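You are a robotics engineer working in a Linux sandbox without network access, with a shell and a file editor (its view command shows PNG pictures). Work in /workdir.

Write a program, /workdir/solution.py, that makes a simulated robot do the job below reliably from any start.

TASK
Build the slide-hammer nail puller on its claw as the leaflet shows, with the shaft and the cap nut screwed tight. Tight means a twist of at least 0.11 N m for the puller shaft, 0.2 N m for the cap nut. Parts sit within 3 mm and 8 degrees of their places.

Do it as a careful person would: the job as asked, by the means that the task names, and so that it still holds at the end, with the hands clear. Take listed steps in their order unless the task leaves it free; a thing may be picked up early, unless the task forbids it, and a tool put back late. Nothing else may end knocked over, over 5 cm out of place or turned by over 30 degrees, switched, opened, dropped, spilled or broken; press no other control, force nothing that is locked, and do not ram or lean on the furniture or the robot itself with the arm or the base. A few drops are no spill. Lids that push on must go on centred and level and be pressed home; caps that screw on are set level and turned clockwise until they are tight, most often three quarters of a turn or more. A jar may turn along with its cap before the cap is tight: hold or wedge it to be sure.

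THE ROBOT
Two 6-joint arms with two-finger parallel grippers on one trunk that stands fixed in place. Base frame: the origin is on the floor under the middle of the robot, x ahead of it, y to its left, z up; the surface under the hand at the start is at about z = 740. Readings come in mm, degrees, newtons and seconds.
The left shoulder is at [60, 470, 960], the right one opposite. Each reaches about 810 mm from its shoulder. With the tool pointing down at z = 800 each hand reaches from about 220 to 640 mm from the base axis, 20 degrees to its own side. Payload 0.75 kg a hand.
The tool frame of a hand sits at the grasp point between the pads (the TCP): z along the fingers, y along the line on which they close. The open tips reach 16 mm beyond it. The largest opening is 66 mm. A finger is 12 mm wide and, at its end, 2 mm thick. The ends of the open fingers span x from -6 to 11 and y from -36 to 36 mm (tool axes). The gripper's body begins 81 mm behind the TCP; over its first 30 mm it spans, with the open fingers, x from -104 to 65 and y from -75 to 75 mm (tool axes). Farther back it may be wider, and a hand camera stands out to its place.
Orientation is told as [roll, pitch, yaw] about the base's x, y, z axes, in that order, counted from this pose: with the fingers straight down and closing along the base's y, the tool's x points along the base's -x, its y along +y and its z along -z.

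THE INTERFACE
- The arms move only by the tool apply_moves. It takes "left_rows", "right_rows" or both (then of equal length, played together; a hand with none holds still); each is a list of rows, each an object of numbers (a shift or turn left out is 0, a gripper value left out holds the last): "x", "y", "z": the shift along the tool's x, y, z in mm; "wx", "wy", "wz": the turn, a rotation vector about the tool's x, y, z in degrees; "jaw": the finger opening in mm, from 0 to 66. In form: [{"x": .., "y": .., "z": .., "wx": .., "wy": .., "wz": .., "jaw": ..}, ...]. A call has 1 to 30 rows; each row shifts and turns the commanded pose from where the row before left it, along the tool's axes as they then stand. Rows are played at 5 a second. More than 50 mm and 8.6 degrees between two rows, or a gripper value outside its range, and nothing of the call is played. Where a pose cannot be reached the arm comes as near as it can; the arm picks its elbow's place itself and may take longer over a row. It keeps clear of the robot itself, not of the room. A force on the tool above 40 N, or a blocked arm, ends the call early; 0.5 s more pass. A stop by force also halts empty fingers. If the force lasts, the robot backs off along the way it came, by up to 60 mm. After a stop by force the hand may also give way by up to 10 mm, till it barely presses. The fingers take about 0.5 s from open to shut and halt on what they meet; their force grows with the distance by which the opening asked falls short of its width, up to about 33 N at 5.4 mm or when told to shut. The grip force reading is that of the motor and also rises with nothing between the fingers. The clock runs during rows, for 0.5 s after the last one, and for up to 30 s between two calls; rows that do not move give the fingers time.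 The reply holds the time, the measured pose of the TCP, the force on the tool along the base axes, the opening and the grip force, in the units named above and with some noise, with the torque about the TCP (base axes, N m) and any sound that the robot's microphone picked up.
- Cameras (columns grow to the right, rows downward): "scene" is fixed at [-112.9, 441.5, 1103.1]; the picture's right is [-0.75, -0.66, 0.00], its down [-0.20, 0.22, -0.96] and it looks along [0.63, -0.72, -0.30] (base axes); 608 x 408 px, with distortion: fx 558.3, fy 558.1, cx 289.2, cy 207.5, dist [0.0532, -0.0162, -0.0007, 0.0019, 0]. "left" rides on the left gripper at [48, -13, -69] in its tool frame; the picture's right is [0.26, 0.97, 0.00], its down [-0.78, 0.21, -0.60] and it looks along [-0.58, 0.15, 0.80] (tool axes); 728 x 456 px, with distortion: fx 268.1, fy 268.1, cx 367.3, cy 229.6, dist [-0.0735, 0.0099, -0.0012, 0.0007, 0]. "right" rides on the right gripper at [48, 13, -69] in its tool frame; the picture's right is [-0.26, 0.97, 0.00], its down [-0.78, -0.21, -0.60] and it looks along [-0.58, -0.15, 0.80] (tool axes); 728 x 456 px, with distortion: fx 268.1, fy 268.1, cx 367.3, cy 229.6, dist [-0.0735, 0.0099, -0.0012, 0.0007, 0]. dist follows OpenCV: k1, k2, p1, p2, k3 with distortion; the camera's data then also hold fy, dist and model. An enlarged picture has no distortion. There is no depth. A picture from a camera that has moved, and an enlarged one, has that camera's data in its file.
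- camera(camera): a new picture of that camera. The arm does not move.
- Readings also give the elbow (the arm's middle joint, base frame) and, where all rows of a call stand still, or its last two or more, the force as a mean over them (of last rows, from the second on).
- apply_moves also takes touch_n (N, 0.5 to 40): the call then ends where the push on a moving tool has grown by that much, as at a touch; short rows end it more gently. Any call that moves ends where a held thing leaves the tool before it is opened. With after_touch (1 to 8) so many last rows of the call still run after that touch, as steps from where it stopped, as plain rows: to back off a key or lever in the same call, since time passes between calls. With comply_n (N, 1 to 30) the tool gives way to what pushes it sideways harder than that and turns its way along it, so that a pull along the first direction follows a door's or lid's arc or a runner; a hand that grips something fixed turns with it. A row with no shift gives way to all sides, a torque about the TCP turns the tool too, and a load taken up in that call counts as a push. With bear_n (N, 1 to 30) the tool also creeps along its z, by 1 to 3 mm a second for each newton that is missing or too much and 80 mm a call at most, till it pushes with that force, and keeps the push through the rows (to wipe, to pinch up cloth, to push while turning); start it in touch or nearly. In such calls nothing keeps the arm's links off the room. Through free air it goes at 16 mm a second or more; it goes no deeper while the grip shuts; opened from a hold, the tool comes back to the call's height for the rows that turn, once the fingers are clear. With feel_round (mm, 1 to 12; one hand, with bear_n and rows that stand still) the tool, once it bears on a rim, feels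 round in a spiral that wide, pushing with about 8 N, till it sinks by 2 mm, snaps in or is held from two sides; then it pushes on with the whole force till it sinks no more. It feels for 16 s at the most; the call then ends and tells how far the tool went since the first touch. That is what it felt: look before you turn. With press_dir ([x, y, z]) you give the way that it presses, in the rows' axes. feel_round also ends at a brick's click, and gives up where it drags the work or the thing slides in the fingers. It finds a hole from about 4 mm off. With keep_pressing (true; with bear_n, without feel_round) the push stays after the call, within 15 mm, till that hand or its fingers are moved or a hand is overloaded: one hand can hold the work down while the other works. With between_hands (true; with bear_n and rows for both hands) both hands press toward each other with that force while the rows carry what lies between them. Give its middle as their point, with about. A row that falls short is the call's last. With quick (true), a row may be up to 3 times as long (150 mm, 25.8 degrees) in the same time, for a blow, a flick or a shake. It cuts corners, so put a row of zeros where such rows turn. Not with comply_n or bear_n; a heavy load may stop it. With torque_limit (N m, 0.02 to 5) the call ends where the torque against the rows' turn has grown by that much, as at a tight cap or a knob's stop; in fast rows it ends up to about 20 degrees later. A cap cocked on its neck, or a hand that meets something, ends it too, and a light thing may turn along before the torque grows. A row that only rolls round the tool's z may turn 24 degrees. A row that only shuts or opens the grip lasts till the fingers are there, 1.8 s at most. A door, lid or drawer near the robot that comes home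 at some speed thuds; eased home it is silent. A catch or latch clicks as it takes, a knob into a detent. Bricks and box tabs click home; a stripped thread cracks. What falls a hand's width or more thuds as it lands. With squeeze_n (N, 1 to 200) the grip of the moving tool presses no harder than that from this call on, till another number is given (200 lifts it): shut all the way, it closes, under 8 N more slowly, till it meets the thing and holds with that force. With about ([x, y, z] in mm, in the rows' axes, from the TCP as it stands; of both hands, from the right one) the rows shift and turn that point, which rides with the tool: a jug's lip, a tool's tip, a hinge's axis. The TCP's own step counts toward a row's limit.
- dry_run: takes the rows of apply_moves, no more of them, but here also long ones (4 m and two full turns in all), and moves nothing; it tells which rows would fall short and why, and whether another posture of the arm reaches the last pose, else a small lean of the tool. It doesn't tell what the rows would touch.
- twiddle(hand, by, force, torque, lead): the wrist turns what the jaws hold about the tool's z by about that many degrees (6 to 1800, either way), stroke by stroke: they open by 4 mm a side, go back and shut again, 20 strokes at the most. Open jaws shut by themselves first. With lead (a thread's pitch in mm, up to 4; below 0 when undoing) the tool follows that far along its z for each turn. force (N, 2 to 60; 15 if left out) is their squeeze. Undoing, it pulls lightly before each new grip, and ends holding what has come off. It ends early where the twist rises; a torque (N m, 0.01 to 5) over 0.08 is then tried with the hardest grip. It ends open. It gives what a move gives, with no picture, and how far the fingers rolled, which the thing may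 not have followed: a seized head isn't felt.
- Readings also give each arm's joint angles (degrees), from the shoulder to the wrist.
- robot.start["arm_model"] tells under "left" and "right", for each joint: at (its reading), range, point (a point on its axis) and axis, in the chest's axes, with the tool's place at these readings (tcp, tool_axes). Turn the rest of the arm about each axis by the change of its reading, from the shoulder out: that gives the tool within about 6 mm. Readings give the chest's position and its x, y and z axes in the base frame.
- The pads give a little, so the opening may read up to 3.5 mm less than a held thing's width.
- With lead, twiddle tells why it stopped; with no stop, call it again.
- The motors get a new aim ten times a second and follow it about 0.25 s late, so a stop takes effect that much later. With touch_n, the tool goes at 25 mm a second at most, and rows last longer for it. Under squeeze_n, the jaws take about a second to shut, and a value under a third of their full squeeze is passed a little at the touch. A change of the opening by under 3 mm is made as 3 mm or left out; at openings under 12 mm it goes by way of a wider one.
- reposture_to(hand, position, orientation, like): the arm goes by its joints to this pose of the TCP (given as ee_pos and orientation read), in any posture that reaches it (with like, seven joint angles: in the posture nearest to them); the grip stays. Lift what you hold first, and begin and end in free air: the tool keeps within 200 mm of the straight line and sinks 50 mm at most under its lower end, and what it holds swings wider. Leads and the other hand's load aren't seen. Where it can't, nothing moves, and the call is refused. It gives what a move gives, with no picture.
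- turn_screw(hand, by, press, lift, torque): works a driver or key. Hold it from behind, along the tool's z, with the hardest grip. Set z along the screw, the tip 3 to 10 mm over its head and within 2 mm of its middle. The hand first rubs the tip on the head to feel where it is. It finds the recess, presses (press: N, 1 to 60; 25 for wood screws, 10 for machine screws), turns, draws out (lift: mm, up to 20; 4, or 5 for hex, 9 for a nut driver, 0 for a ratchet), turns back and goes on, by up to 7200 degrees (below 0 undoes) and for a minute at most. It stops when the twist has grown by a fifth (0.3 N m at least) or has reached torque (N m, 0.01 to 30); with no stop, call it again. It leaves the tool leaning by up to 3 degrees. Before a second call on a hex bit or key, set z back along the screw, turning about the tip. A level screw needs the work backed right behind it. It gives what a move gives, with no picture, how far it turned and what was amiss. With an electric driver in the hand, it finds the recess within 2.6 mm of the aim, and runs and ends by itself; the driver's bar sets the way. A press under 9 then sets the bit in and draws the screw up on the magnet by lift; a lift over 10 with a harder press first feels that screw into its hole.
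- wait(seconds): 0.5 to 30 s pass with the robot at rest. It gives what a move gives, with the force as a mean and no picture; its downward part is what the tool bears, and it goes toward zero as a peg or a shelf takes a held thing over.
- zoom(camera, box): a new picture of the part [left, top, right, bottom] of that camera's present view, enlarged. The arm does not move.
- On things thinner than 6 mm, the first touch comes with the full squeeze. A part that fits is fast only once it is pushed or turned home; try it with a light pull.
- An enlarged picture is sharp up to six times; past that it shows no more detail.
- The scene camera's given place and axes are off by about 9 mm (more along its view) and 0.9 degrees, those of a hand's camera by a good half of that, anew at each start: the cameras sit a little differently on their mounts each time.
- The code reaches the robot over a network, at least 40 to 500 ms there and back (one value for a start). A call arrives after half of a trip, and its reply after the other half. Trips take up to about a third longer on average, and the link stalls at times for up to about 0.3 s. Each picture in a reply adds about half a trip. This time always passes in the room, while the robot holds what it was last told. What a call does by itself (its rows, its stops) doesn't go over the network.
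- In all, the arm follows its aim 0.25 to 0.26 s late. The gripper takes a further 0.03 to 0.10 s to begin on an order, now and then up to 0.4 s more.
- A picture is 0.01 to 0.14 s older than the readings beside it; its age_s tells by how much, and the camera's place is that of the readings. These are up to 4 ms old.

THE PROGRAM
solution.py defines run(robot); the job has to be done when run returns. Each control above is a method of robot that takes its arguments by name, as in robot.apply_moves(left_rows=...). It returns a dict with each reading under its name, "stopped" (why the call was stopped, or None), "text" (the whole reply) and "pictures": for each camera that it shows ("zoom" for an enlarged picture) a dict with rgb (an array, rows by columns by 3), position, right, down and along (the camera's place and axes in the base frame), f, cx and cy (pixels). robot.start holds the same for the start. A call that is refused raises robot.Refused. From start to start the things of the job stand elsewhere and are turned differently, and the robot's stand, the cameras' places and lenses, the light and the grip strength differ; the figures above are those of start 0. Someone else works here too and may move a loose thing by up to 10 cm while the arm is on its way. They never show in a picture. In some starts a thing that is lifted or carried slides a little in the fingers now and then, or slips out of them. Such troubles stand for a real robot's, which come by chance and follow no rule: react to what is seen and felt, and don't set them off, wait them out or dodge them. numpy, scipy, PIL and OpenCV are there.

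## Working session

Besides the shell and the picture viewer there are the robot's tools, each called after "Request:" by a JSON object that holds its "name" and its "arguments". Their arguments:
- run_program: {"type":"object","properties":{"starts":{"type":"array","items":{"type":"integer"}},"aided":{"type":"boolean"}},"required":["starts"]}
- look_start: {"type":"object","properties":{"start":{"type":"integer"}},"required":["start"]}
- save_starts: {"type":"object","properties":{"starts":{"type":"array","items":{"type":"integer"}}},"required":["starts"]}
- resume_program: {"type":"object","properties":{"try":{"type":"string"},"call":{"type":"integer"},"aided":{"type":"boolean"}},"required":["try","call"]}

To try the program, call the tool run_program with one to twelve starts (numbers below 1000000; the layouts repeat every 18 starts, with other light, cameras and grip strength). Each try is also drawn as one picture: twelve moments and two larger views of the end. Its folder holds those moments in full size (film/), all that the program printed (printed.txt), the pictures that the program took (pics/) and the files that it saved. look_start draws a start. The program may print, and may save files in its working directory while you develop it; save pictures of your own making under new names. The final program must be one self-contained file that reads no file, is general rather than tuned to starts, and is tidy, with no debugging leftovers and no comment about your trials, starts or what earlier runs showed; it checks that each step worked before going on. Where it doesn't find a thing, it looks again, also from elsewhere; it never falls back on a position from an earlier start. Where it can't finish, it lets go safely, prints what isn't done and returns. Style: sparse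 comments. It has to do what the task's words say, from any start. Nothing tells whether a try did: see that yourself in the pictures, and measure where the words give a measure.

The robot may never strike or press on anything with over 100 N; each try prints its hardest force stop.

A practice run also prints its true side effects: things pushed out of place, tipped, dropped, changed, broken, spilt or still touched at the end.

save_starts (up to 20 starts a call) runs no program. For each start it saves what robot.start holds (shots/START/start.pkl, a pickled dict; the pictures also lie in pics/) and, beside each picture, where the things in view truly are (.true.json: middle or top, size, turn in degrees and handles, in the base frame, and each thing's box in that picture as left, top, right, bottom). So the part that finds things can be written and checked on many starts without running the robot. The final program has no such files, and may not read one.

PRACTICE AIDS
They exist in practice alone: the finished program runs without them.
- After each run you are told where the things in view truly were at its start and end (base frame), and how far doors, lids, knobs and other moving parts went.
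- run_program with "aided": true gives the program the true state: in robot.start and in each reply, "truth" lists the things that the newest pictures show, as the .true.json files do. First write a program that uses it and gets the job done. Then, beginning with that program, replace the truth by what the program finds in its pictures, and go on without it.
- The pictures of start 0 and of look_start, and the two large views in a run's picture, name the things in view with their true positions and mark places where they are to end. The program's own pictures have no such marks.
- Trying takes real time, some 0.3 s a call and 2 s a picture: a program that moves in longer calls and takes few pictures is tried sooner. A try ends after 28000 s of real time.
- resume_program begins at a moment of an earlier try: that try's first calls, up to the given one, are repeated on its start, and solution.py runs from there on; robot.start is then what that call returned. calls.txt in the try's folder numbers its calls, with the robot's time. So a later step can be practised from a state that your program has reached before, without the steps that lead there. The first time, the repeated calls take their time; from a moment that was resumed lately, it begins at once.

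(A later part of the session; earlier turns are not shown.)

View /tmp/a.png

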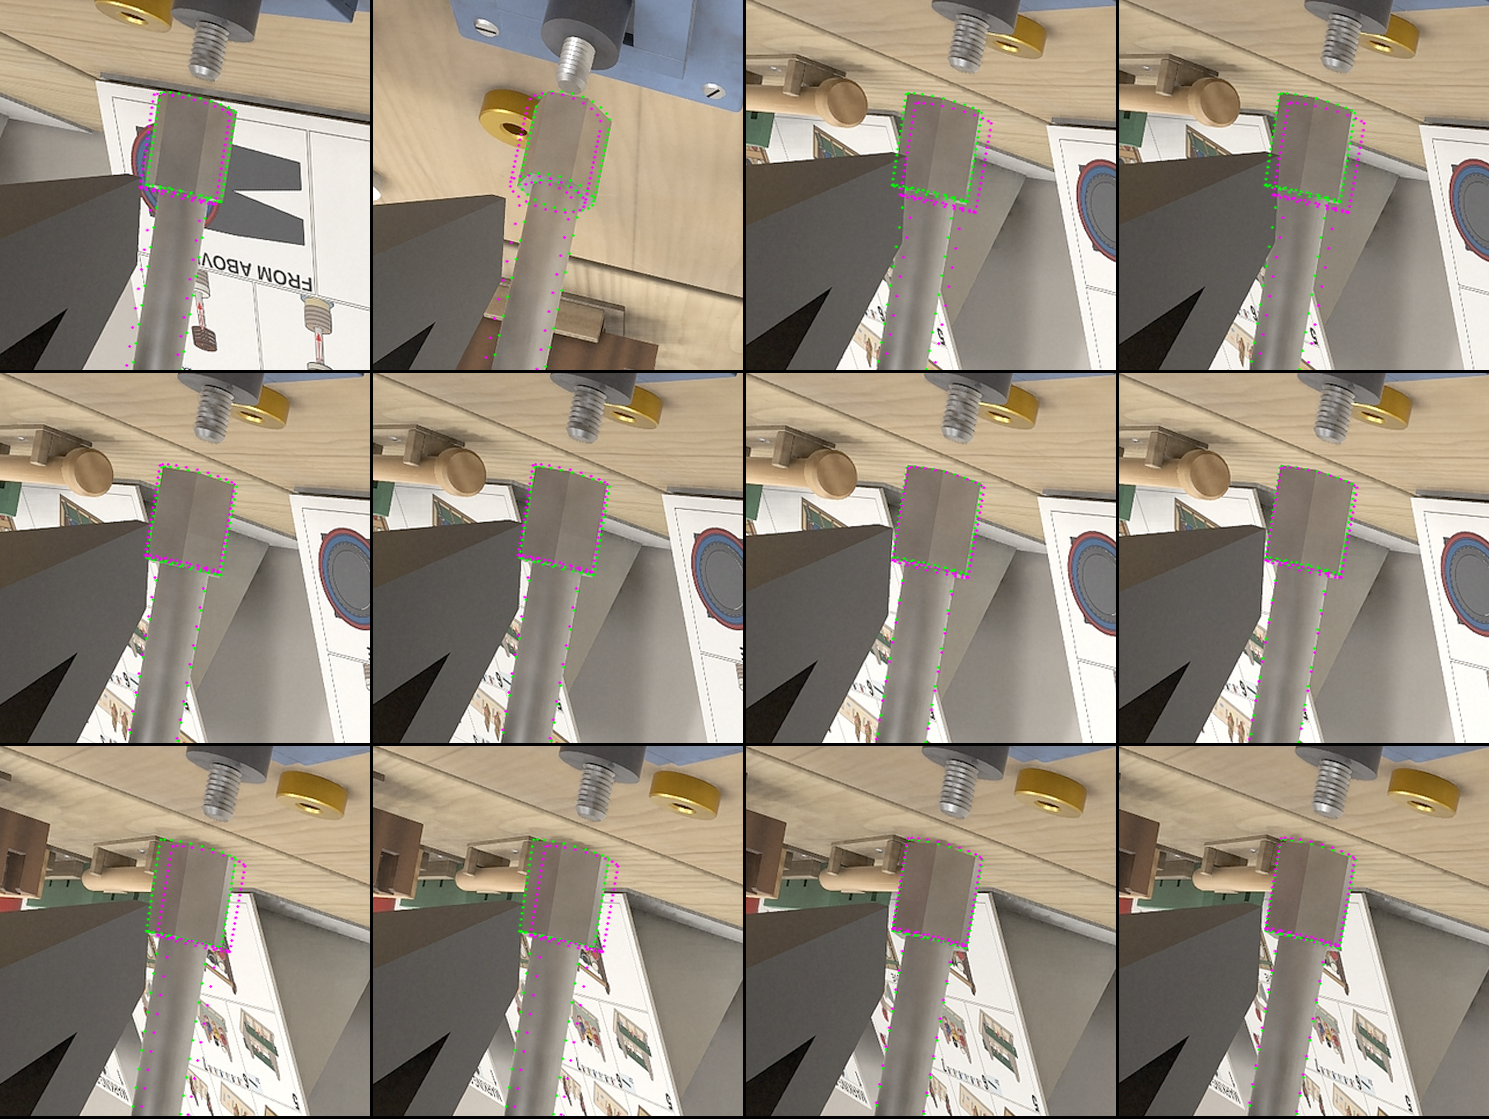

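```bash
cd /workdir; ls; wc -l p/*; cat tools/b.sh tools/final.sh; cat p/8job.py
```

```text
__pycache__
p
p_v1
pics
runs
shots
solution.py
src
start0
tools
  104 p/1kin.py
   49 p/2view.py
  239 p/3arm.py
  122 p/4cal.py
   79 p/5fit.py
  243 p/6bench.py
  236 p/7room.py
  692 p/8job.py
   68 p/dev.py
 1832 total
cat p/[0-9]*.py p/dev.py "$@" > solution.py; python -m pyflakes solution.py 2>/dev/null | grep -v unused; python -m py_compile solution.py; date +%T
cd /workdir; cat p/[0-9]*.py | grep -v '#dbg$' > solution.py; python -m pyflakes solution.py; python -m py_compile solution.py; wc -l solution.py; grep -n 'say(\|note(\|shot(\|hook(' solution.py; date +%T


# ---------------------------------------------------------------- the job

SURVEY = [(260, 350, 1010, 60, 50, 60), (500, 310, 1000, 50, 40, -60), (500, 340, 1020, 100, 50, 60),
          (510, 140, 990, 30, 20, 0), (410, 30, 990, -30, 40, -60), (280, 60, 980, 30, -10, 0),
          (400, 80, 990, 10, 10, 0), (290, 20, 990, 10, 50, 60), (420, 300, 990, 0, 5, 0),
          (270, 300, 990, 0, -10, 0), (270, 310, 1030, 20, 40, -60)]
PAD = np.array([3.7, 0, 7])
AROUND = np.arange(0., 360, 8)

# How to turn a part: where and how wide the fingers hold it, the tilts and least wrist bends to choose from,
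# the stroke that is enough, the degrees between readings, and the twist or the spread of the fingers that means tight.
Hold = namedtuple('Hold', 'along pad width tilts bents stroke step twist spread')
BY_ROD = Hold(100, PAD, 11.5, (55, 65, 75, 85), (14,), 140, 24, 0.08, np.inf)
BY_HEXAGON = Hold(15, PAD, 17.5, (50, 55, 60, 64, 68), (14, 7), 70, 5, 0.22, 0.8)
BY_CAP = Hold(7, PAD - 3 * UP, 27, (48, 54, 60, 90), (14,), 140, 14, 0.32, np.inf)
STRAIN = 0.16  # a twist that, lasting through part of three strokes, tells that the fingers slip on a tight part


def across(azimuth, shunned, weight=50):
    """A cost that is low across the azimuth, and high along the shunned one."""
    return lambda az: weight * (np.cos((az - azimuth) * DEG) ** 2 + 4 * (np.cos((az - shunned) * DEG) > 0.55))


def ends(part, origin, axis):
    """A pose, and for a ring on its side the same pose counted from its other end."""
    return [(origin, axis)] + [(origin + part.height * axis, -axis)] * bool(part.bore and abs(axis[2]) < 0.7)


class Job:
    def __init__(self, robot):
        self.robot, self.arms = robot, [Arm(robot, 'left'), Arm(robot, 'right')]
        self.parts, self.built = kit(), []
        self.shaft, self.cap = self.parts[0], self.parts[-1]
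        self.stud, self.rest = Part('stud', 20, 12, profile=STUD), Part('rest', 30, 112)
        self.stud.steps = [(10, -20, 0), (4, 0, 12)]
        self.room, self.slot, self.last_pick, self.stroke_ends = None, None, None, []

    def nearest(self, point):
        return min(self.arms, key=lambda arm: norm(arm.shoulder - point))

    def post(self, part):
        return self.stud if part is self.shaft else self.shaft

    def seat(self, part):
        """Where the part belongs, counted along its post."""
        if part is self.shaft:
            return 0.
        wide = part.bore > 5
        below = self.parts[1:self.parts.index(part)]
        return (HEX if wide else SHOULDER) + sum(p.height for p in below if (p.bore > 5) == wide)

    def height(self, part):
        """How high the part is on its post; infinite if it is not on it."""
        post = self.post(part)
        on = part.origin is not None and part.upright() and norm(np.cross(part.origin - post.origin, post.axis)) < 8
        return (part.origin - post.origin) @ post.axis if on else np.inf

    def seated(self, part):
        return self.height(part) < self.seat(part) + 2.5

    # ------------------------------------------------------------ finding things

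    def photograph(self, shift):
        for arm in self.arms:
            arm.sweep(joint_line(arm.goal, HOME), jaw=66)
        views = []
        for arm in self.arms:
            own = []
            for x, y, z, azimuth, tilt, roll in SURVEY:
                q = arm.solve(np.array([x, y * arm.side, z]) + shift, tool(-azimuth * arm.side, tilt, -roll * arm.side))
                if not arm.sweep(joint_line(arm.goal, q), hold=2):
                    own.append(View(self.robot.camera(camera=arm.name)['pictures'][arm.name]))
                    own[-1].q = arm.q
                    arm.note_mount(own[-1])
            arm.sweep(joint_line(arm.goal, HOME))
            arm.free = mask_fingers(own)
            for view in own:
                view.free = arm.free
                views.append(arm.adopt(view, view.q))
        return views

    def map_bench(self, views):
        features = calibrate(self.arms, views)
        found = find_upright(self.parts[1:], views, rise=4)
        if len(found) < 5:
            raise Trouble('too few of the parts are seen')
        level_bench(self.arms, views, np.array([origin for _, origin in found]))
        box = find_plate(views)
        guess, self.slot = np.r_[box[0], CLAW_TOP], rot(2, box[2] * DEG)[:, np.argmax(box[1])]
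        self.stud.origin, _, share = fit(STUD, best_views(views, guess), guess, shift=(9, 9, 1))
        if share < 0.35:
            raise Trouble('the stud of the claw is not seen')
        self.room = Room(self.arms, carve(views, features), self.parts + [self.stud, self.rest])
        corner = abs((GRID[::3, ::3] - box[0]) @ rot(2, box[2] * DEG)[:2, :2])
        self.room.cut(np.all(corner < np.array(box[1]) / 2 + 10, -1), TABLE + 18)
        for part, origin in find_upright(self.parts[1:], views, rise=0):
            part.origin = origin
        self.find_shaft(views, 0.3)

    def survey(self):
        """Calibrates the arms and finds the claw, the parts and all that is in the way."""
        views = []
        for shift in (0, 0, 0), (-25, 0, 20), (10, 0, -15):
            views += self.photograph(shift)
            try:
                self.map_bench(views)
                break
            except Trouble as trouble:
                print(f'Looking again: {trouble}.')
        else:
            raise GiveUp('the claw and the parts were not found')
        for part in sorted(self.parts, key=lambda p: p.origin is None):
            if part.origin is None:
                part.near = self.stud.origin + [-80, -60, 0]
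                self.search(part)
            self.room.cut(part.gap(level(TABLE + 6, 3)) < 16 + 0.3 * part.height * part.upright(), TABLE)
        if self.shaft.origin[2] > TABLE + 14:
            self.rest.origin, self.rest.axis = self.shaft.at(31) - 8 * UP, self.shaft.axis
            self.room.cut(self.rest.gap(level(TABLE + 6, 3)) < 16, TABLE)

    def find_shaft(self, views, floor):
        lying = find_lying(self.shaft, views, (TABLE + 20, TABLE + 8), self.room.lower_than(60, 11))
        if lying and lying[0][0] > floor:
            _, self.shaft.origin, self.shaft.axis = lying[0]

    def pictures(self, point, elevation, reach=None, swing=0):
        """Pictures of a point from up to three sides, enlarged if a reach is given."""
        arm, views = self.nearest(point), []
        self.room.travel(self.room.other(arm), HOME)
        sides = heading(point - arm.shoulder) + swing + np.array([-70, 0, 70])
        for azimuth in sides[::1 if wrap((arm.facing() - sides[1]) * DEG) < 0 else -1]:
            with contextlib.suppress(Trouble):
                self.room.look(arm, point, lambda az: abs(wrap((az - azimuth) * DEG)) / DEG, elevation, jaw=66)
                views.append(arm.zoom(point, reach) if reach else arm.picture())
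                if not reach:
                    views[-1].free = arm.free
        return views

    def search(self, part):
        """Looks for a part on its post if it was last near there, then round that place, then over all the bench."""
        post, near = self.post(part), part.near if part.origin is None else part.middle()
        if post.origin is not None and post.upright() and norm((near - post.origin)[:2]) < 45:
            if self.find_on_post(part):
                return
        part.origin, part.near = None, near
        others = [np.array([x, y, TABLE]) for x in (300, 530) for y in (-390, -160, 70, 300)]
        tried = [(p.middle(), p.radius + min(part.radius, part.height / 2) - 5)
                 for p in self.parts + [self.stud] if p.origin is not None and p.upright()]
        for swing, elevation in (0, 48), (35, 62):
            for place in [np.r_[near[:2], TABLE]] + sorted(others, key=lambda p: norm(p - near)):
                views = self.pictures(place, elevation, swing=swing)
                shot('search', self.nearest(place), part, views, place, UP, 0)  #dbg
                if len(views) > 1:
                    self.identify(part, views, tried)
                if part.origin is not None:
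                    return
            tried = [(spot, gap) for spot, gap in tried if spot[2] > TABLE]
        raise GiveUp(f'the {part.name} is nowhere to be seen')

    def identify(self, part, views, tried):
        """Takes a close look at the likeliest spots in the pictures."""
        if part is self.shaft:
            self.find_shaft(views, 0.25)
            if part.origin is not None:
                part.origin, part.axis, share = fit(part.profile, views, part.origin, part.axis, (5, 8, 8), (4, 2))
                shot('lying', views[0].arm, part, views, part.origin, part.axis, share)  #dbg
                part.origin = part.origin if share > 0.3 else None
            return
        standing = [origin * [1, 1, 0] + TABLE * UP for _, origin in find_upright([part], views, avoid=tried, rise=0)]
        looks = 0
        for spot in standing + blobs(part, views, self.room.lower_than(45, 1)):
            if looks < 3 and all(norm((spot - place)[:2]) > gap for place, gap in tried):
                looks += 1
                tried.append((spot, 12))
                close = self.pictures(spot + part.radius * UP, 40, 20 + np.hypot(part.radius, part.height / 2))
                share, origin, axis = find_resting(part, close, spot) if len(close) > 1 else (0, spot, UP)
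                shot('resting', self.nearest(spot), part, close, origin, axis, share)  #dbg
                if share > 0.46:
                    part.origin, part.axis = origin, axis
                    return

    def sighted(self, part, views, height, span, hidden=None):
        """Whether the pictures show the part, rather than the bare post, about so high. Notes its place if so."""
        post, r, wide = self.post(part), 6 if height < SHOULDER - 5 else 4, 1 + 2 * len(views)
        origin, axis, share = fit(part.profile, views, post.at(height), post.axis, (wide, wide, span), hidden=hidden)
        bare = STUD if post is self.stud else [(r, height), (r, min(height + part.height, post.height))]
        foot = origin - (origin - post.origin) @ post.axis * post.axis
        rival = fit(bare, views, foot, post.axis, (2.5, 2.5, 0), hidden=hidden)[2]
        shot('seated', views[0].arm, part, views, origin, axis, share)  #dbg
        say('sighted', part.name, share, rival, (origin - post.origin) @ post.axis - self.seat(part))  #dbg
        if share > max(0.35, rival):
            part.origin, part.axis = origin, axis
        return share > max(0.35, rival)

    def find_on_post(self, part):
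        post = self.post(part)
        part.origin, part.axis = post.at(self.seat(part)), post.axis
        for height in [self.seat(part) + 3] + [SHOULDER] * (part.bore > 5):
            size = min(part.height, 60) / 2
            views = self.pictures(post.at(height + size), 12, 22 + max(size, part.radius))
            if views and self.sighted(part, views, height, 6):
                return True
        part.origin, part.near = None, post.origin
        return False

    def check_seat(self, arm, part):
        """Looks from where the hand is, and if that leaves a doubt, from all sides."""
        post, size = self.post(part), min(part.height, 60) / 2
        views = [arm.zoom(post.at(self.seat(part) + size), 17 + max(size, part.radius))]
        if not (self.sighted(part, views, self.seat(part) + 1, 3.5, arm.hides) and self.seated(part)):
            if not (self.find_on_post(part) and self.seated(part)):
                raise Trouble(f'the {part.name} is not down in its place')

    def confirm(self, arm, part):
        """Checks and refines the part's place from close above it."""
        if part is self.shaft:
            views = [arm.picture()]
            like = likeness(laid_out(views[0], part.middle()[2] + 2), part.colour)
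            share, middle, angle = match_lying(part, like, part.middle()[:2], heading(part.axis) * DEG, (3, 6, 2))
            axis = rot(2, angle - heading(part.axis) * DEG) @ part.axis
            origin = np.r_[middle, part.middle()[2]] - axis * part.height / 2
        else:
            views = [arm.zoom(part.middle(), part.radius + 14)]
            spans = ((6, 6, 0.5), (0, 0)) if part.upright() else ((6, 0.5, 6), (0, 6))
            origin, axis, share = fit(part.profile, views, part.origin, part.axis, *spans, arm.hides)
        shot('confirm', arm, part, views, origin, axis, share)  #dbg
        if share < (0.15 if part is self.shaft else 0.4):
            raise Trouble(f'the {part.name} is no longer where it was')
        part.origin, part.axis = origin, axis

    # ------------------------------------------------------------ planning

    def opening(self, part, margin=7):
        return 2 * part.radius + 6 + 2 * min(margin, 7)

    def spare(self):
        return {**dict.fromkeys(self.built + [self.stud], 99), self.shaft: 5}

    def grip_way(self, arm, part, tilt, origin, axis, margin=7):
        """The best way down to a part in this pose, with the fingers at this tilt to its axis.

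        Only the shaft is given the part of the margin that is over 7.
        """
        standing = np.sign(axis[2]) * (abs(axis[2]) > 0.7)
        pad = np.array([3.7, 0, 11 if part.height < 15 or part is self.shaft and origin[2] < TABLE + 14 else 8])
        lowest = 1.5 + 5 * np.sin(tilt * DEG) + (16 - pad[2]) * abs(np.cos(tilt * DEG))
        along = 82 if part is self.shaft else max(0.53 * part.height, lowest * abs(standing))
        hover = 28 + (part.height - along if standing else 12 + part.radius)
        along = part.height - along if standing < 0 else along
        stance = frame(standing * UP) if standing else frame(axis) @ rot(2, -90 * DEG)
        swing = 12 if standing else 6
        way = Way(arm, pad, stance @ tool(0, tilt), origin + along * axis, UP, [0, 27, hover], [0, swing, swing])
        way.pose, way.stance, way.along = (origin, axis), stance, along
        way.grasp = pad - along * tool(0, tilt)[2], tool(0, tilt)
        spare = {self.shaft: min(7 - margin, 0), part: 99, self.room.other(arm): 99, self.rest: 99 * (part is self.shaft)}

        def missed(azimuths):
            return 10 * np.sum(np.cos(np.subtract.outer(azimuths, part.misses) * DEG) > 0.9, -1)
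        return way.plan(self.room, AROUND if standing else np.zeros(1), self.opening(part, margin), spare, missed, min(margin, 7))
< truncated lines 286-429 >
...t('align', arm, part, views, origin, axis, share)  #dbg
        if share > 0.3:
            arm.take(part, origin, axis)
            way.spot, way.hold = part.spot, part.hold
        return share > 0.3

    def top_profile(self, part):
        """The top of the part's post, with the ring that is to lie under the part if that is up there."""
        if part is self.shaft:
            return STUD
        seat, below = self.seat(part), self.parts[self.parts.index(part) - 1]
        bare = max(seat, self.shaft.height - 45)
        ring = [(below.radius, seat - below.height), (below.radius, seat - .8), (below.radius - .8, seat)] * (seat == bare)
        return ring + [(4, bare)] + [corner for corner in ROD if corner[1] > bare]

    def align(self, way, part, swing):
        """Measures the held part and the tip that it goes on, and aims the way at that. False if either is not seen."""
        arm, other, post = way.arm, self.room.other(way.arm), self.post(part)
        tip, facing, size = post.at(post.height), arm.facing(), min(part.height, 70) / 2
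        first = self.room.look(other, tip, across(facing + swing, facing), 10, jaw=66)
        views = [other.zoom(tip + (size - 2) * UP, 30 + size)]
        if post is self.stud:
            self.room.look(other, tip, across(first, facing), 10)
        views.append((other if post is self.stud else arm).zoom(tip + (size - 2) * UP, 30 + size))
        if not self.measure(way, part, views):
            return False
        span = 5 + abs(swing) / 6
        foot, _, share = fit(self.top_profile(part), views, np.r_[post.origin[:2], CLAW_TOP], post.axis, (span, span, 2),
                             hidden=lambda view, X: arm.hides(view, X, load=True))
        say('post', share, foot - post.origin, foot + post.axis * post.height - self.stud.origin)  #dbg
        if share < 0.27:
            return False
        tip = foot + post.axis * post.height
        way.axis = unit(tip - post.origin) if post is self.shaft else post.axis
        way.base = tip - way.axis * post.height
        return True

    def thread(self, way, part):
        """Brings the held part's bore down over the tip of its post."""
        top, swings = self.post(part).height, itertools.cycle((0, 30, -30))
        swing, other = next(swings), self.room.other(way.arm)
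        for attempt in range(7):
            if attempt in (3, 5):
                swing = next(swings)
            way.go(top + 17, 15, 0.9, 0.8)
            way.go(top + 10, 3.5, 0.6, 0.5)
            before = way.reached()
            if not self.align(way, part, swing):
                swing = next(swings)
            elif norm(way.reached() - before) < 2.5:
                way.go(top + 3, 3.5, 0.6, 0.3)
                if part.bore:
                    if way.go(max(top - 11, self.seat(part)), 3.5, 0.5, give=4.5):
                        return
                else:
                    depth = top - self.seat(part) - part.thread
                    way.go(top - depth - 3, 3, 0.5, give=4.5)
                    if part is self.shaft:  # the push may have slid it up in the fingers
                        origin, axis = way.arm.held()
                        seen = fit(part.profile, [other.zoom(self.stud.at(30), 50)], origin, axis, (2.5, 2.5, 10), hidden=way.arm.hides)
                        say('slid', seen[0] - origin, seen[2])  #dbg
                        way.spot = part.spot = part.spot + (seen[0] - origin) @ axis * part.hold[2]
                    note(f'threaded {way.reached()}', way.arm, part)  #dbg
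                    if way.reached() @ way.axis < top - depth + min(depth, 4.5):
                        return
            way.go(top + 32, 30, 0)
        raise Trouble(f'the {part.name} does not go on')

    def bring(self, part):
        """Fetches the part and sets it over the tip of its post."""
        arm = self.fetch(part)
        way = self.mount_way(arm, part, part.spot, part.hold)
        if way.score == -np.inf:
            self.room.travel(self.room.other(arm), HOME)
            way = self.mount_way(arm, part, part.spot, part.hold)
        if way.score == -np.inf:
            raise Trouble(f'the {part.name} cannot be brought to its place')
        say('mount', part.name, arm.name, way.azimuth, way.swings, way.bend, round(way.score, 1))  #dbg
        way.begin(self.room)
        self.thread(way, part)
        self.post(part).origin, self.post(part).axis = way.base, way.axis
        return way

    def take_again(self, part):
        """Grips a ring that has caught on the shaft."""
        arm, height = self.nearest(part.origin), self.height(part)
        self.room.travel(self.room.other(arm), HOME)
        way = self.mount_way(arm, part, PAD + 2 * UP - 0.6 * part.height * tool(0, 50)[2], tool(0, 50), [part])
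        if way.score == -np.inf:
            raise Trouble(f'no hand can get at the {part.name}')
        way.base, way.height = part.origin - height * way.axis, height + 10
        way.sidle(self.room, way.bearing(), way.jaw)
        way.go(height, 3.5, 0.7, 0.6)
        arm.grip(0, squeeze_n=part.squeeze)
        arm.take(part, part.origin, part.axis, centred=True)
        way.spot, way.hold, way.base = part.spot, part.hold, self.shaft.origin
        return way

    def slide_down(self, way, part):
        seat = self.seat(part)
        if part.bore > 5 and way.height > SHOULDER - 8:
            for attempt in range(7):
                way.go(SHOULDER + 20, 15, 0.3, 0.3, give=9)
                way.go(SHOULDER + 4, 4, 0.5, 0.3)
                if way.go(SHOULDER - 10, 3.5, 0.4, give=4.5):
                    break
                say('SHOULDER', attempt)  #dbg
                way.base = self.shaft.origin + rot(2, 2.4 * attempt)[:, 0] * (1 + 0.15 * attempt)
            else:
                raise Trouble(f'the {part.name} catches on the shoulder of the shaft')
            way.base = self.shaft.origin
        if way.height > seat + 12:
            way.go(seat + 9, 12, 0.3, 0.2, give=9)
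        way.go(seat - 2, 4, 0.3, give=6)
        if way.reached() @ way.axis > seat + 1.5:
            way.go(way.height - 3, 4, 0)
        note(f'down {way.reached() - seat * way.axis}', way.arm, part)  #dbg

    def let_go(self, arm, part):
        arm.release(self.opening(part))
        arm.slide(12 * UP - 55 * rot(2, arm.facing() * DEG)[:, 0])

    def free_hands(self, part):
        """Puts back what is held, unless it is on its post, and takes the fingers away from the post."""
        post = self.post(part)
        for arm in self.arms:
            if arm.load and post.gap(arm.held()[0]) > 0:
                self.put_down(self.last_pick, part)
            elif post.origin is not None and norm((arm.pose()[0] - post.origin)[:2]) < 40:
                self.let_go(arm, part)

    # ------------------------------------------------------------ screwing

    def start_thread(self, way, part):
        """Turns the held part back as far as the arm can go, then clockwise into its thread, and lets go."""
        self.room.travel(self.room.other(way.arm), HOME)
        post, now = self.post(part), way.bearing()
        run = way.stroke(self.room, way.jaw, self.spare(), through=now)
        way.orbit(now, run[0])
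        way.orbit(run[0], run[-1], 0.5)
        note('started', way.arm, part)  #dbg
        part.origin, part.axis = post.at(self.seat(part) + part.thread - (run[0] - run[-1]) / 360 * PITCH), post.axis
        way.arm.release(way.jaw)
        way.orbit(run[-1], now, -2)
        self.let_go(way.arm, part)

    def reach_for(self, part, hold):
        """Puts the open fingers round the mounted part, in the posture that gives the best stroke."""
        jaw, options = self.opening(part), []
        for arm, tilt, bend, bent in itertools.product(self.arms, hold.tilts, (1, -1), hold.bents):
            way = Way(arm, hold.pad, tool(0, tilt), part.at(hold.along), self.shaft.axis, [0], [0])
            way.bend = bend
            run = way.stroke(self.room, jaw, {**self.spare(), part: 99 if part is self.cap else 5, self.room.other(arm): 99}, bent)
            if len(run) > 4:
                worth = min(np.ptp(run), hold.stroke) + bent - tilt / 8 - norm(part.origin - arm.shoulder) / 20
                if hold is BY_HEXAGON and np.ptp(run) < 55:  # a short stroke that failed is next tried on another phase of the flats
                    worth -= 15 * np.cos(6 * (run[-1] - np.array(self.stroke_ends)) * DEG).sum()
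                options.append((worth, way, run))
        if not options:
            raise Trouble(f'there is no room to turn the {part.name}')
        _, way, run = max(options, key=lambda option: option[0])
        self.room.travel(self.room.other(way.arm), HOME)
        way.sidle(self.room, run[len(run) // 3], jaw)
        say('reach', part.name, way.arm.name, way.bend, round(heading(way.hold[[2, 0], 2] * [-1, 1])), run[0], run[-1], way.reached())  #dbg
        way.orbit(run[len(run) // 3], run[0])
        return way, run[0], run[-1]

    def screw(self, part, hold, degrees):
        """Turns the part clockwise, stroke by stroke, by up to so many degrees. Returns the arm and whether it got tight."""
        way, first, last = self.reach_for(part, hold)
        marks = np.linspace(first, last, int((first - last) / hold.step + 1.9))
        arm, centred, end, firm, strained = way.arm, way.offset - way.miss(), last, 0, 0
        offsets, frictions = way.rehearse(marks)
        say('friction', (100 * frictions).round())  #dbg
        while degrees > 0 and firm < 2 and strained < 3:
            way.offset = centred
            way.orbit(end, first)
            centred = centred - 0.6 * way.miss()
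            narrowest = arm.grip(0, squeeze_n=200)
            if abs(narrowest - hold.width) > 4:
                raise Trouble(f'the fingers missed the {part.name}')
            gripped, twists, firm = way.miss(), [0, 0], 0
            for start, end, way.offset, friction in zip(marks, marks[1:], offsets, frictions):
                sink = np.clip(self.height(part) - self.seat(part), 0, (start - end) / 360 * PITCH)
                way.orbit(start, end, sink)
                part.origin, degrees = part.at(-sink), degrees - (start - end)
                narrowest = min(narrowest, arm.get('opening'))
                twists.append(way.twist() - friction)
                firm = firm + 1 if twists[-1] > hold.twist or arm.get('opening') - narrowest > hold.spread else 0
                walked_off = norm((way.miss() - gripped)[:2]) > 8 or arm.get('opening') < hold.width - 2.3
                if firm == 2 or degrees <= 0 or walked_off:
                    break
            strained += max(twists if walked_off else np.convolve(twists, np.ones(3) / 3)) > STRAIN
            note(f'stroke {[int(100 * t) for t in twists[2:]]} {gripped} {way.miss()}', arm, part)  #dbg
            arm.grip(self.opening(part))
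        way.orbit(end, (2 * first + last) / 3)
        self.let_go(arm, part)
        self.stroke_ends += [last] * (hold is BY_HEXAGON)
        return arm, firm == 2 or strained == 3

    # ------------------------------------------------------------ the steps

    def set_out(self, part):
        """Moves a part now if the standing shaft would be in the way of getting it later."""
        if not self.handy(part, part.origin, part.axis):
            self.relay(part)

    def add_ring(self, part):
        if not self.seated(part):
            way = self.bring(part) if self.height(part) == np.inf else self.take_again(part)
            self.slide_down(way, part)
            self.let_go(way.arm, part)
            self.check_seat(way.arm, part)

    def add_screwed(self, part):
        if self.height(part) == np.inf:
            self.start_thread(self.bring(part), part)
        if part is self.shaft and self.height(part) > 1:
            self.screw(part, BY_ROD, self.height(part) / PITCH * 360 + 300)
        arm, tight = self.screw(part, BY_HEXAGON, 200) if part is self.shaft else self.screw(part, BY_CAP, 2900)
        self.check_seat(arm, part)
        if not tight:
            raise Trouble(f'the {part.name} does not get tight')

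    def push_home(self):
        """Slides the puller back if the work has moved its claw along the slot."""
        weight = self.parts[3]
        for near_enough in 1.2, 2, 2:
            shift = (self.stud.origin - weight.origin) @ self.slot * self.slot if self.find_on_post(weight) else 0
            say('home', shift)  #dbg
            if norm(shift) < near_enough:
                return
            self.shaft.origin, self.shaft.axis = self.stud.origin - shift, UP
            arm = self.take_again(weight).arm
            start = arm.pose()[0]
            for _ in range(int(norm(shift)) + 7):
                if (arm.pose()[0] - start) @ unit(shift) < norm(shift) + 0.5:
                    arm.slide(1.5 * unit(shift))
                    say('  push', arm.pose()[0] - start, arm.get('wrist_force'))  #dbg
            self.let_go(arm, weight)

    def persist(self, step, part):
        """Does a step. After a mishap it frees the hands, finds the part anew and goes on from there."""
        for attempt in range(9):
            try:
                if attempt:
                    self.free_hands(part)
                    self.search(part)
                return step(part)
            except (Trouble, self.robot.Refused) as trouble:
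                print(f'Trying again: {trouble}.')
        raise GiveUp(f'all tries with the {part.name} failed')

    def finish(self):
        """Sets down whatever is still held and takes both hands clear."""
        for arm in self.arms:
            with contextlib.suppress(Trouble):
                if arm.load:
                    self.free_hands(arm.load)
            with contextlib.suppress(Trouble):
                if arm.load:
                    arm.slide((TABLE - arm.held()[0][2]) * UP, touch_n=8)
                    self.let_go(arm, arm.load or self.cap)
        for arm in self.arms if self.room else ():
            with contextlib.suppress(Trouble):
                self.free_hands(self.cap if self.built else self.shaft)
                self.room.travel(arm, HOME)

    def run(self):
        try:
            self.survey()
            for part in self.parts[1:]:
                self.persist(self.set_out, part)
            for part in self.parts:
                self.persist(self.add_ring if part.bore else self.add_screwed, part)
                part.origin, part.axis = self.post(part).at(self.seat(part)), self.post(part).axis
                self.built.append(part)
            with contextlib.suppress(Trouble):
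                self.push_home()
            print('The nail puller is built, with the shaft and the cap nut tight.')
        except (GiveUp, Trouble, self.robot.Refused) as reason:
            print(f'Stopped: {reason}. Not done:', ', '.join(part.name for part in self.parts[len(self.built):]))
        finally:
            self.finish()


def run(robot):
    Job(robot).run()
```

```bash
cd /workdir; sed -n 228,385p p/8job.py
```

```text
        shot('confirm', arm, part, views, origin, axis, share)  #dbg
        if share < (0.15 if part is self.shaft else 0.4):
            raise Trouble(f'the {part.name} is no longer where it was')
        part.origin, part.axis = origin, axis

    # ------------------------------------------------------------ planning

    def opening(self, part, margin=7):
        return 2 * part.radius + 6 + 2 * min(margin, 7)

    def spare(self):
        return {**dict.fromkeys(self.built + [self.stud], 99), self.shaft: 5}

    def grip_way(self, arm, part, tilt, origin, axis, margin=7):
        """The best way down to a part in this pose, with the fingers at this tilt to its axis.

        Only the shaft is given the part of the margin that is over 7.
        """
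        standing = np.sign(axis[2]) * (abs(axis[2]) > 0.7)
        pad = np.array([3.7, 0, 11 if part.height < 15 or part is self.shaft and origin[2] < TABLE + 14 else 8])
        lowest = 1.5 + 5 * np.sin(tilt * DEG) + (16 - pad[2]) * abs(np.cos(tilt * DEG))
        along = 82 if part is self.shaft else max(0.53 * part.height, lowest * abs(standing))
        hover = 28 + (part.height - along if standing else 12 + part.radius)
        along = part.height - along if standing < 0 else along
        stance = frame(standing * UP) if standing else frame(axis) @ rot(2, -90 * DEG)
        swing = 12 if standing else 6
        way = Way(arm, pad, stance @ tool(0, tilt), origin + along * axis, UP, [0, 27, hover], [0, swing, swing])
        way.pose, way.stance, way.along = (origin, axis), stance, along
        way.grasp = pad - along * tool(0, tilt)[2], tool(0, tilt)
        spare = {self.shaft: min(7 - margin, 0), part: 99, self.room.other(arm): 99, self.rest: 99 * (part is self.shaft)}

        def missed(azimuths):
            return 10 * np.sum(np.cos(np.subtract.outer(azimuths, part.misses) * DEG) > 0.9, -1)
        return way.plan(self.room, AROUND if standing else np.zeros(1), self.opening(part, margin), spare, missed, min(margin, 7))

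    def mount_way(self, arm, part, spot, hold, spare=()):
        """The best way down over the stud or the shaft for a part that is held like this."""
        post = self.post(part)
        top = post.height
        if part.bore > 5:
            marks, swings = [self.seat(part), SHOULDER - 6, SHOULDER + 20, top - 4, top + 32], [0, 0, 11, 11, 26]
        else:
            marks, swings = [np.clip(self.seat(part), 4, top - 8), top - 4, top + 32], [0, 0, 15]
        way = Way(arm, spot, hold, post.origin, post.axis, marks, swings)
        sight = heading(post.origin - self.room.other(arm).shoulder)
        spare = {**self.spare(), **dict.fromkeys(spare, 99)}
        return way.plan(self.room, AROUND, self.opening(part), spare, across(sight, sight, 10))

    def direct_grip(self, part, origin, axis, margin):
        """The best grip from which the same hand can also mount the part, or None."""
        if part is self.shaft:
            tilts = 75, 62
        elif axis[2] < 0.7:
            tilts = 52, 60, 70, 82
        else:
            tilts = (50,) if part.bore > 5 else (48, 38, 26)
        options = []
        for arm, tilt, pose in itertools.product(self.arms, tilts, ends(part, origin, axis)):
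            way = self.grip_way(arm, part, tilt, *pose, margin)
            if way.score > -np.inf:
                score = way.score + self.mount_way(arm, part, *way.grasp, [part, self.room.other(arm)]).score
                options.append((score - norm(self.stud.origin - arm.shoulder) / 30, way))
        score, way = max(options, key=lambda option: option[0], default=(-np.inf, None))
        return way if score > -np.inf else None

    def handy(self, part, origin, axis):
        """Whether the part could be taken from there with room to spare once its turn has come."""
        earlier = [(p, p.origin, p.axis) for p in self.parts[:self.parts.index(part)]]
        for p, _, _ in earlier:
            p.origin, p.axis = self.stud.origin if p is self.shaft else None, UP
        way = self.direct_grip(part, origin, axis, 17)
        for p, *pose in earlier:
            p.origin, p.axis = pose
        return way is not None

    def free_poses(self, part):
        """Poses on the open bench, the handiest first. A part that has fallen over may also be laid on its side."""
        X = level(TABLE + 12, 12).reshape(-1, 3)
        X = X[(X[:, 0] > self.stud.origin[0] - 180) & (norm(X - self.stud.origin, axis=1) < 300)]
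        gap = self.room.gap(X)
        order = np.argsort(norm(X - self.nearest(self.stud.origin).shoulder, axis=1) / 15 + abs(X[:, 1]) / 15 - np.minimum(gap, 75))
        places = X[order][gap[order] > 38] - 12 * UP
        if part is not self.shaft:
            yield from ((place, UP) for place in places[:30])
        if part.axis[2] < 0.7:
            for place, axis in itertools.product(places[:30:3], rot(2, np.arange(8) * np.pi / 4)[..., 0]):
                origin = place + part.radius * UP - axis * part.height / 2
                if self.room.gap(origin + np.linspace(0, part.height, 9)[:, None] * axis, {part: 99}).min() > 25:
                    yield origin, axis

    def relay_ways(self, part, margin):
        """A grip, and a way to a free place from which the part can be taken for mounting; or None."""
        tilts = (10, 20, 30, 40, 48, 55) if part.axis[2] > 0.7 else (140, 144) if part.upright() else (50, 55, 70, 90, 115)
        grips = [(self.grip_way(arm, part, tilt, *pose, margin), tilt)
                 for arm in self.arms for tilt in tilts for pose in ends(part, part.origin, part.axis)]
        grips = sorted((g for g in grips if g[0].score > -np.inf), key=lambda g: -g[0].score)
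        for pose in self.free_poses(part) if grips else ():
            pairs = ((way, self.grip_way(way.arm, part, tilt, *pose)) for way, tilt in grips)
            pair = next((pair for pair in pairs if pair[1].score > -np.inf), None)
            if pair and self.handy(part, *pose):
                return pair
        return None

    # ------------------------------------------------------------ handling

    def make_room(self, arm, point):
        other = self.room.other(arm)
        p = other.pose()[0]
        if norm((p - point)[:2]) < 230 or norm((p - self.stud.origin)[:2]) < 110 or p[2] < TABLE + 220:
            self.room.travel(other, HOME)

    def come_down(self, way):
        way.go(14, 15, 0.9, 0.8)
        way.go(3.5, 3.5, 0.6, 0.4)
        way.go(0)
        if way.reached()[2] > 1.3:
            way.go(-min(way.reached()[2], 4))

    def pick(self, way, part):
        arm, self.last_pick, (part.origin, part.axis) = way.arm, way, way.pose
        self.make_room(arm, way.base)
        way.begin(self.room, way.jaw)
        self.confirm(arm, part)
        way.base, way.pose = part.at(way.along), (part.origin, part.axis)
        self.come_down(way)
        width = arm.grip(0, squeeze_n=part.squeeze)
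        if not -6 < width - (12 if part is self.shaft else 2 * part.radius) < 2:
            note('missed', arm, part)  #dbg
            arm.release(way.jaw)
            way.go(way.marks[-1], 80, 0)
            part.misses.append(way.azimuth)
            raise Trouble(f'the fingers missed the {part.name}')
        arm.take(part, part.origin, part.axis, centred=True)
        note('picked', arm, part)  #dbg
        way.go(way.marks[-1] + 10, 80, 0)
        if part.heavy:
            arm.bias = np.clip(arm.goal - arm.q, -2 * DEG, 2 * DEG)

    def put_down(self, way, part):
        arm, (origin, axis) = way.arm, way.pose
        way.spot, way.hold, way.base = part.spot, way.stance @ part.hold, origin
        self.make_room(arm, origin)
        way.begin(self.room)
        self.come_down(way)
        way.go(way.height - 2)
        part.origin, part.axis = np.r_[arm.held()[0][:2], origin[2]], axis
        arm.release(way.jaw)
        way.go(way.marks[-1], 80, 0)
        self.confirm(arm, part)

    def relay(self, part, margin=7):
        """Moves the part to a better place. False if there is no way to."""
        ways = self.relay_ways(part, margin)
        if ways:
            say('relay', part.name, ways[0].pose, ways[1].pose)  #dbg
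            self.pick(ways[0], part)
            self.put_down(ways[1], part)
        return bool(ways)
```

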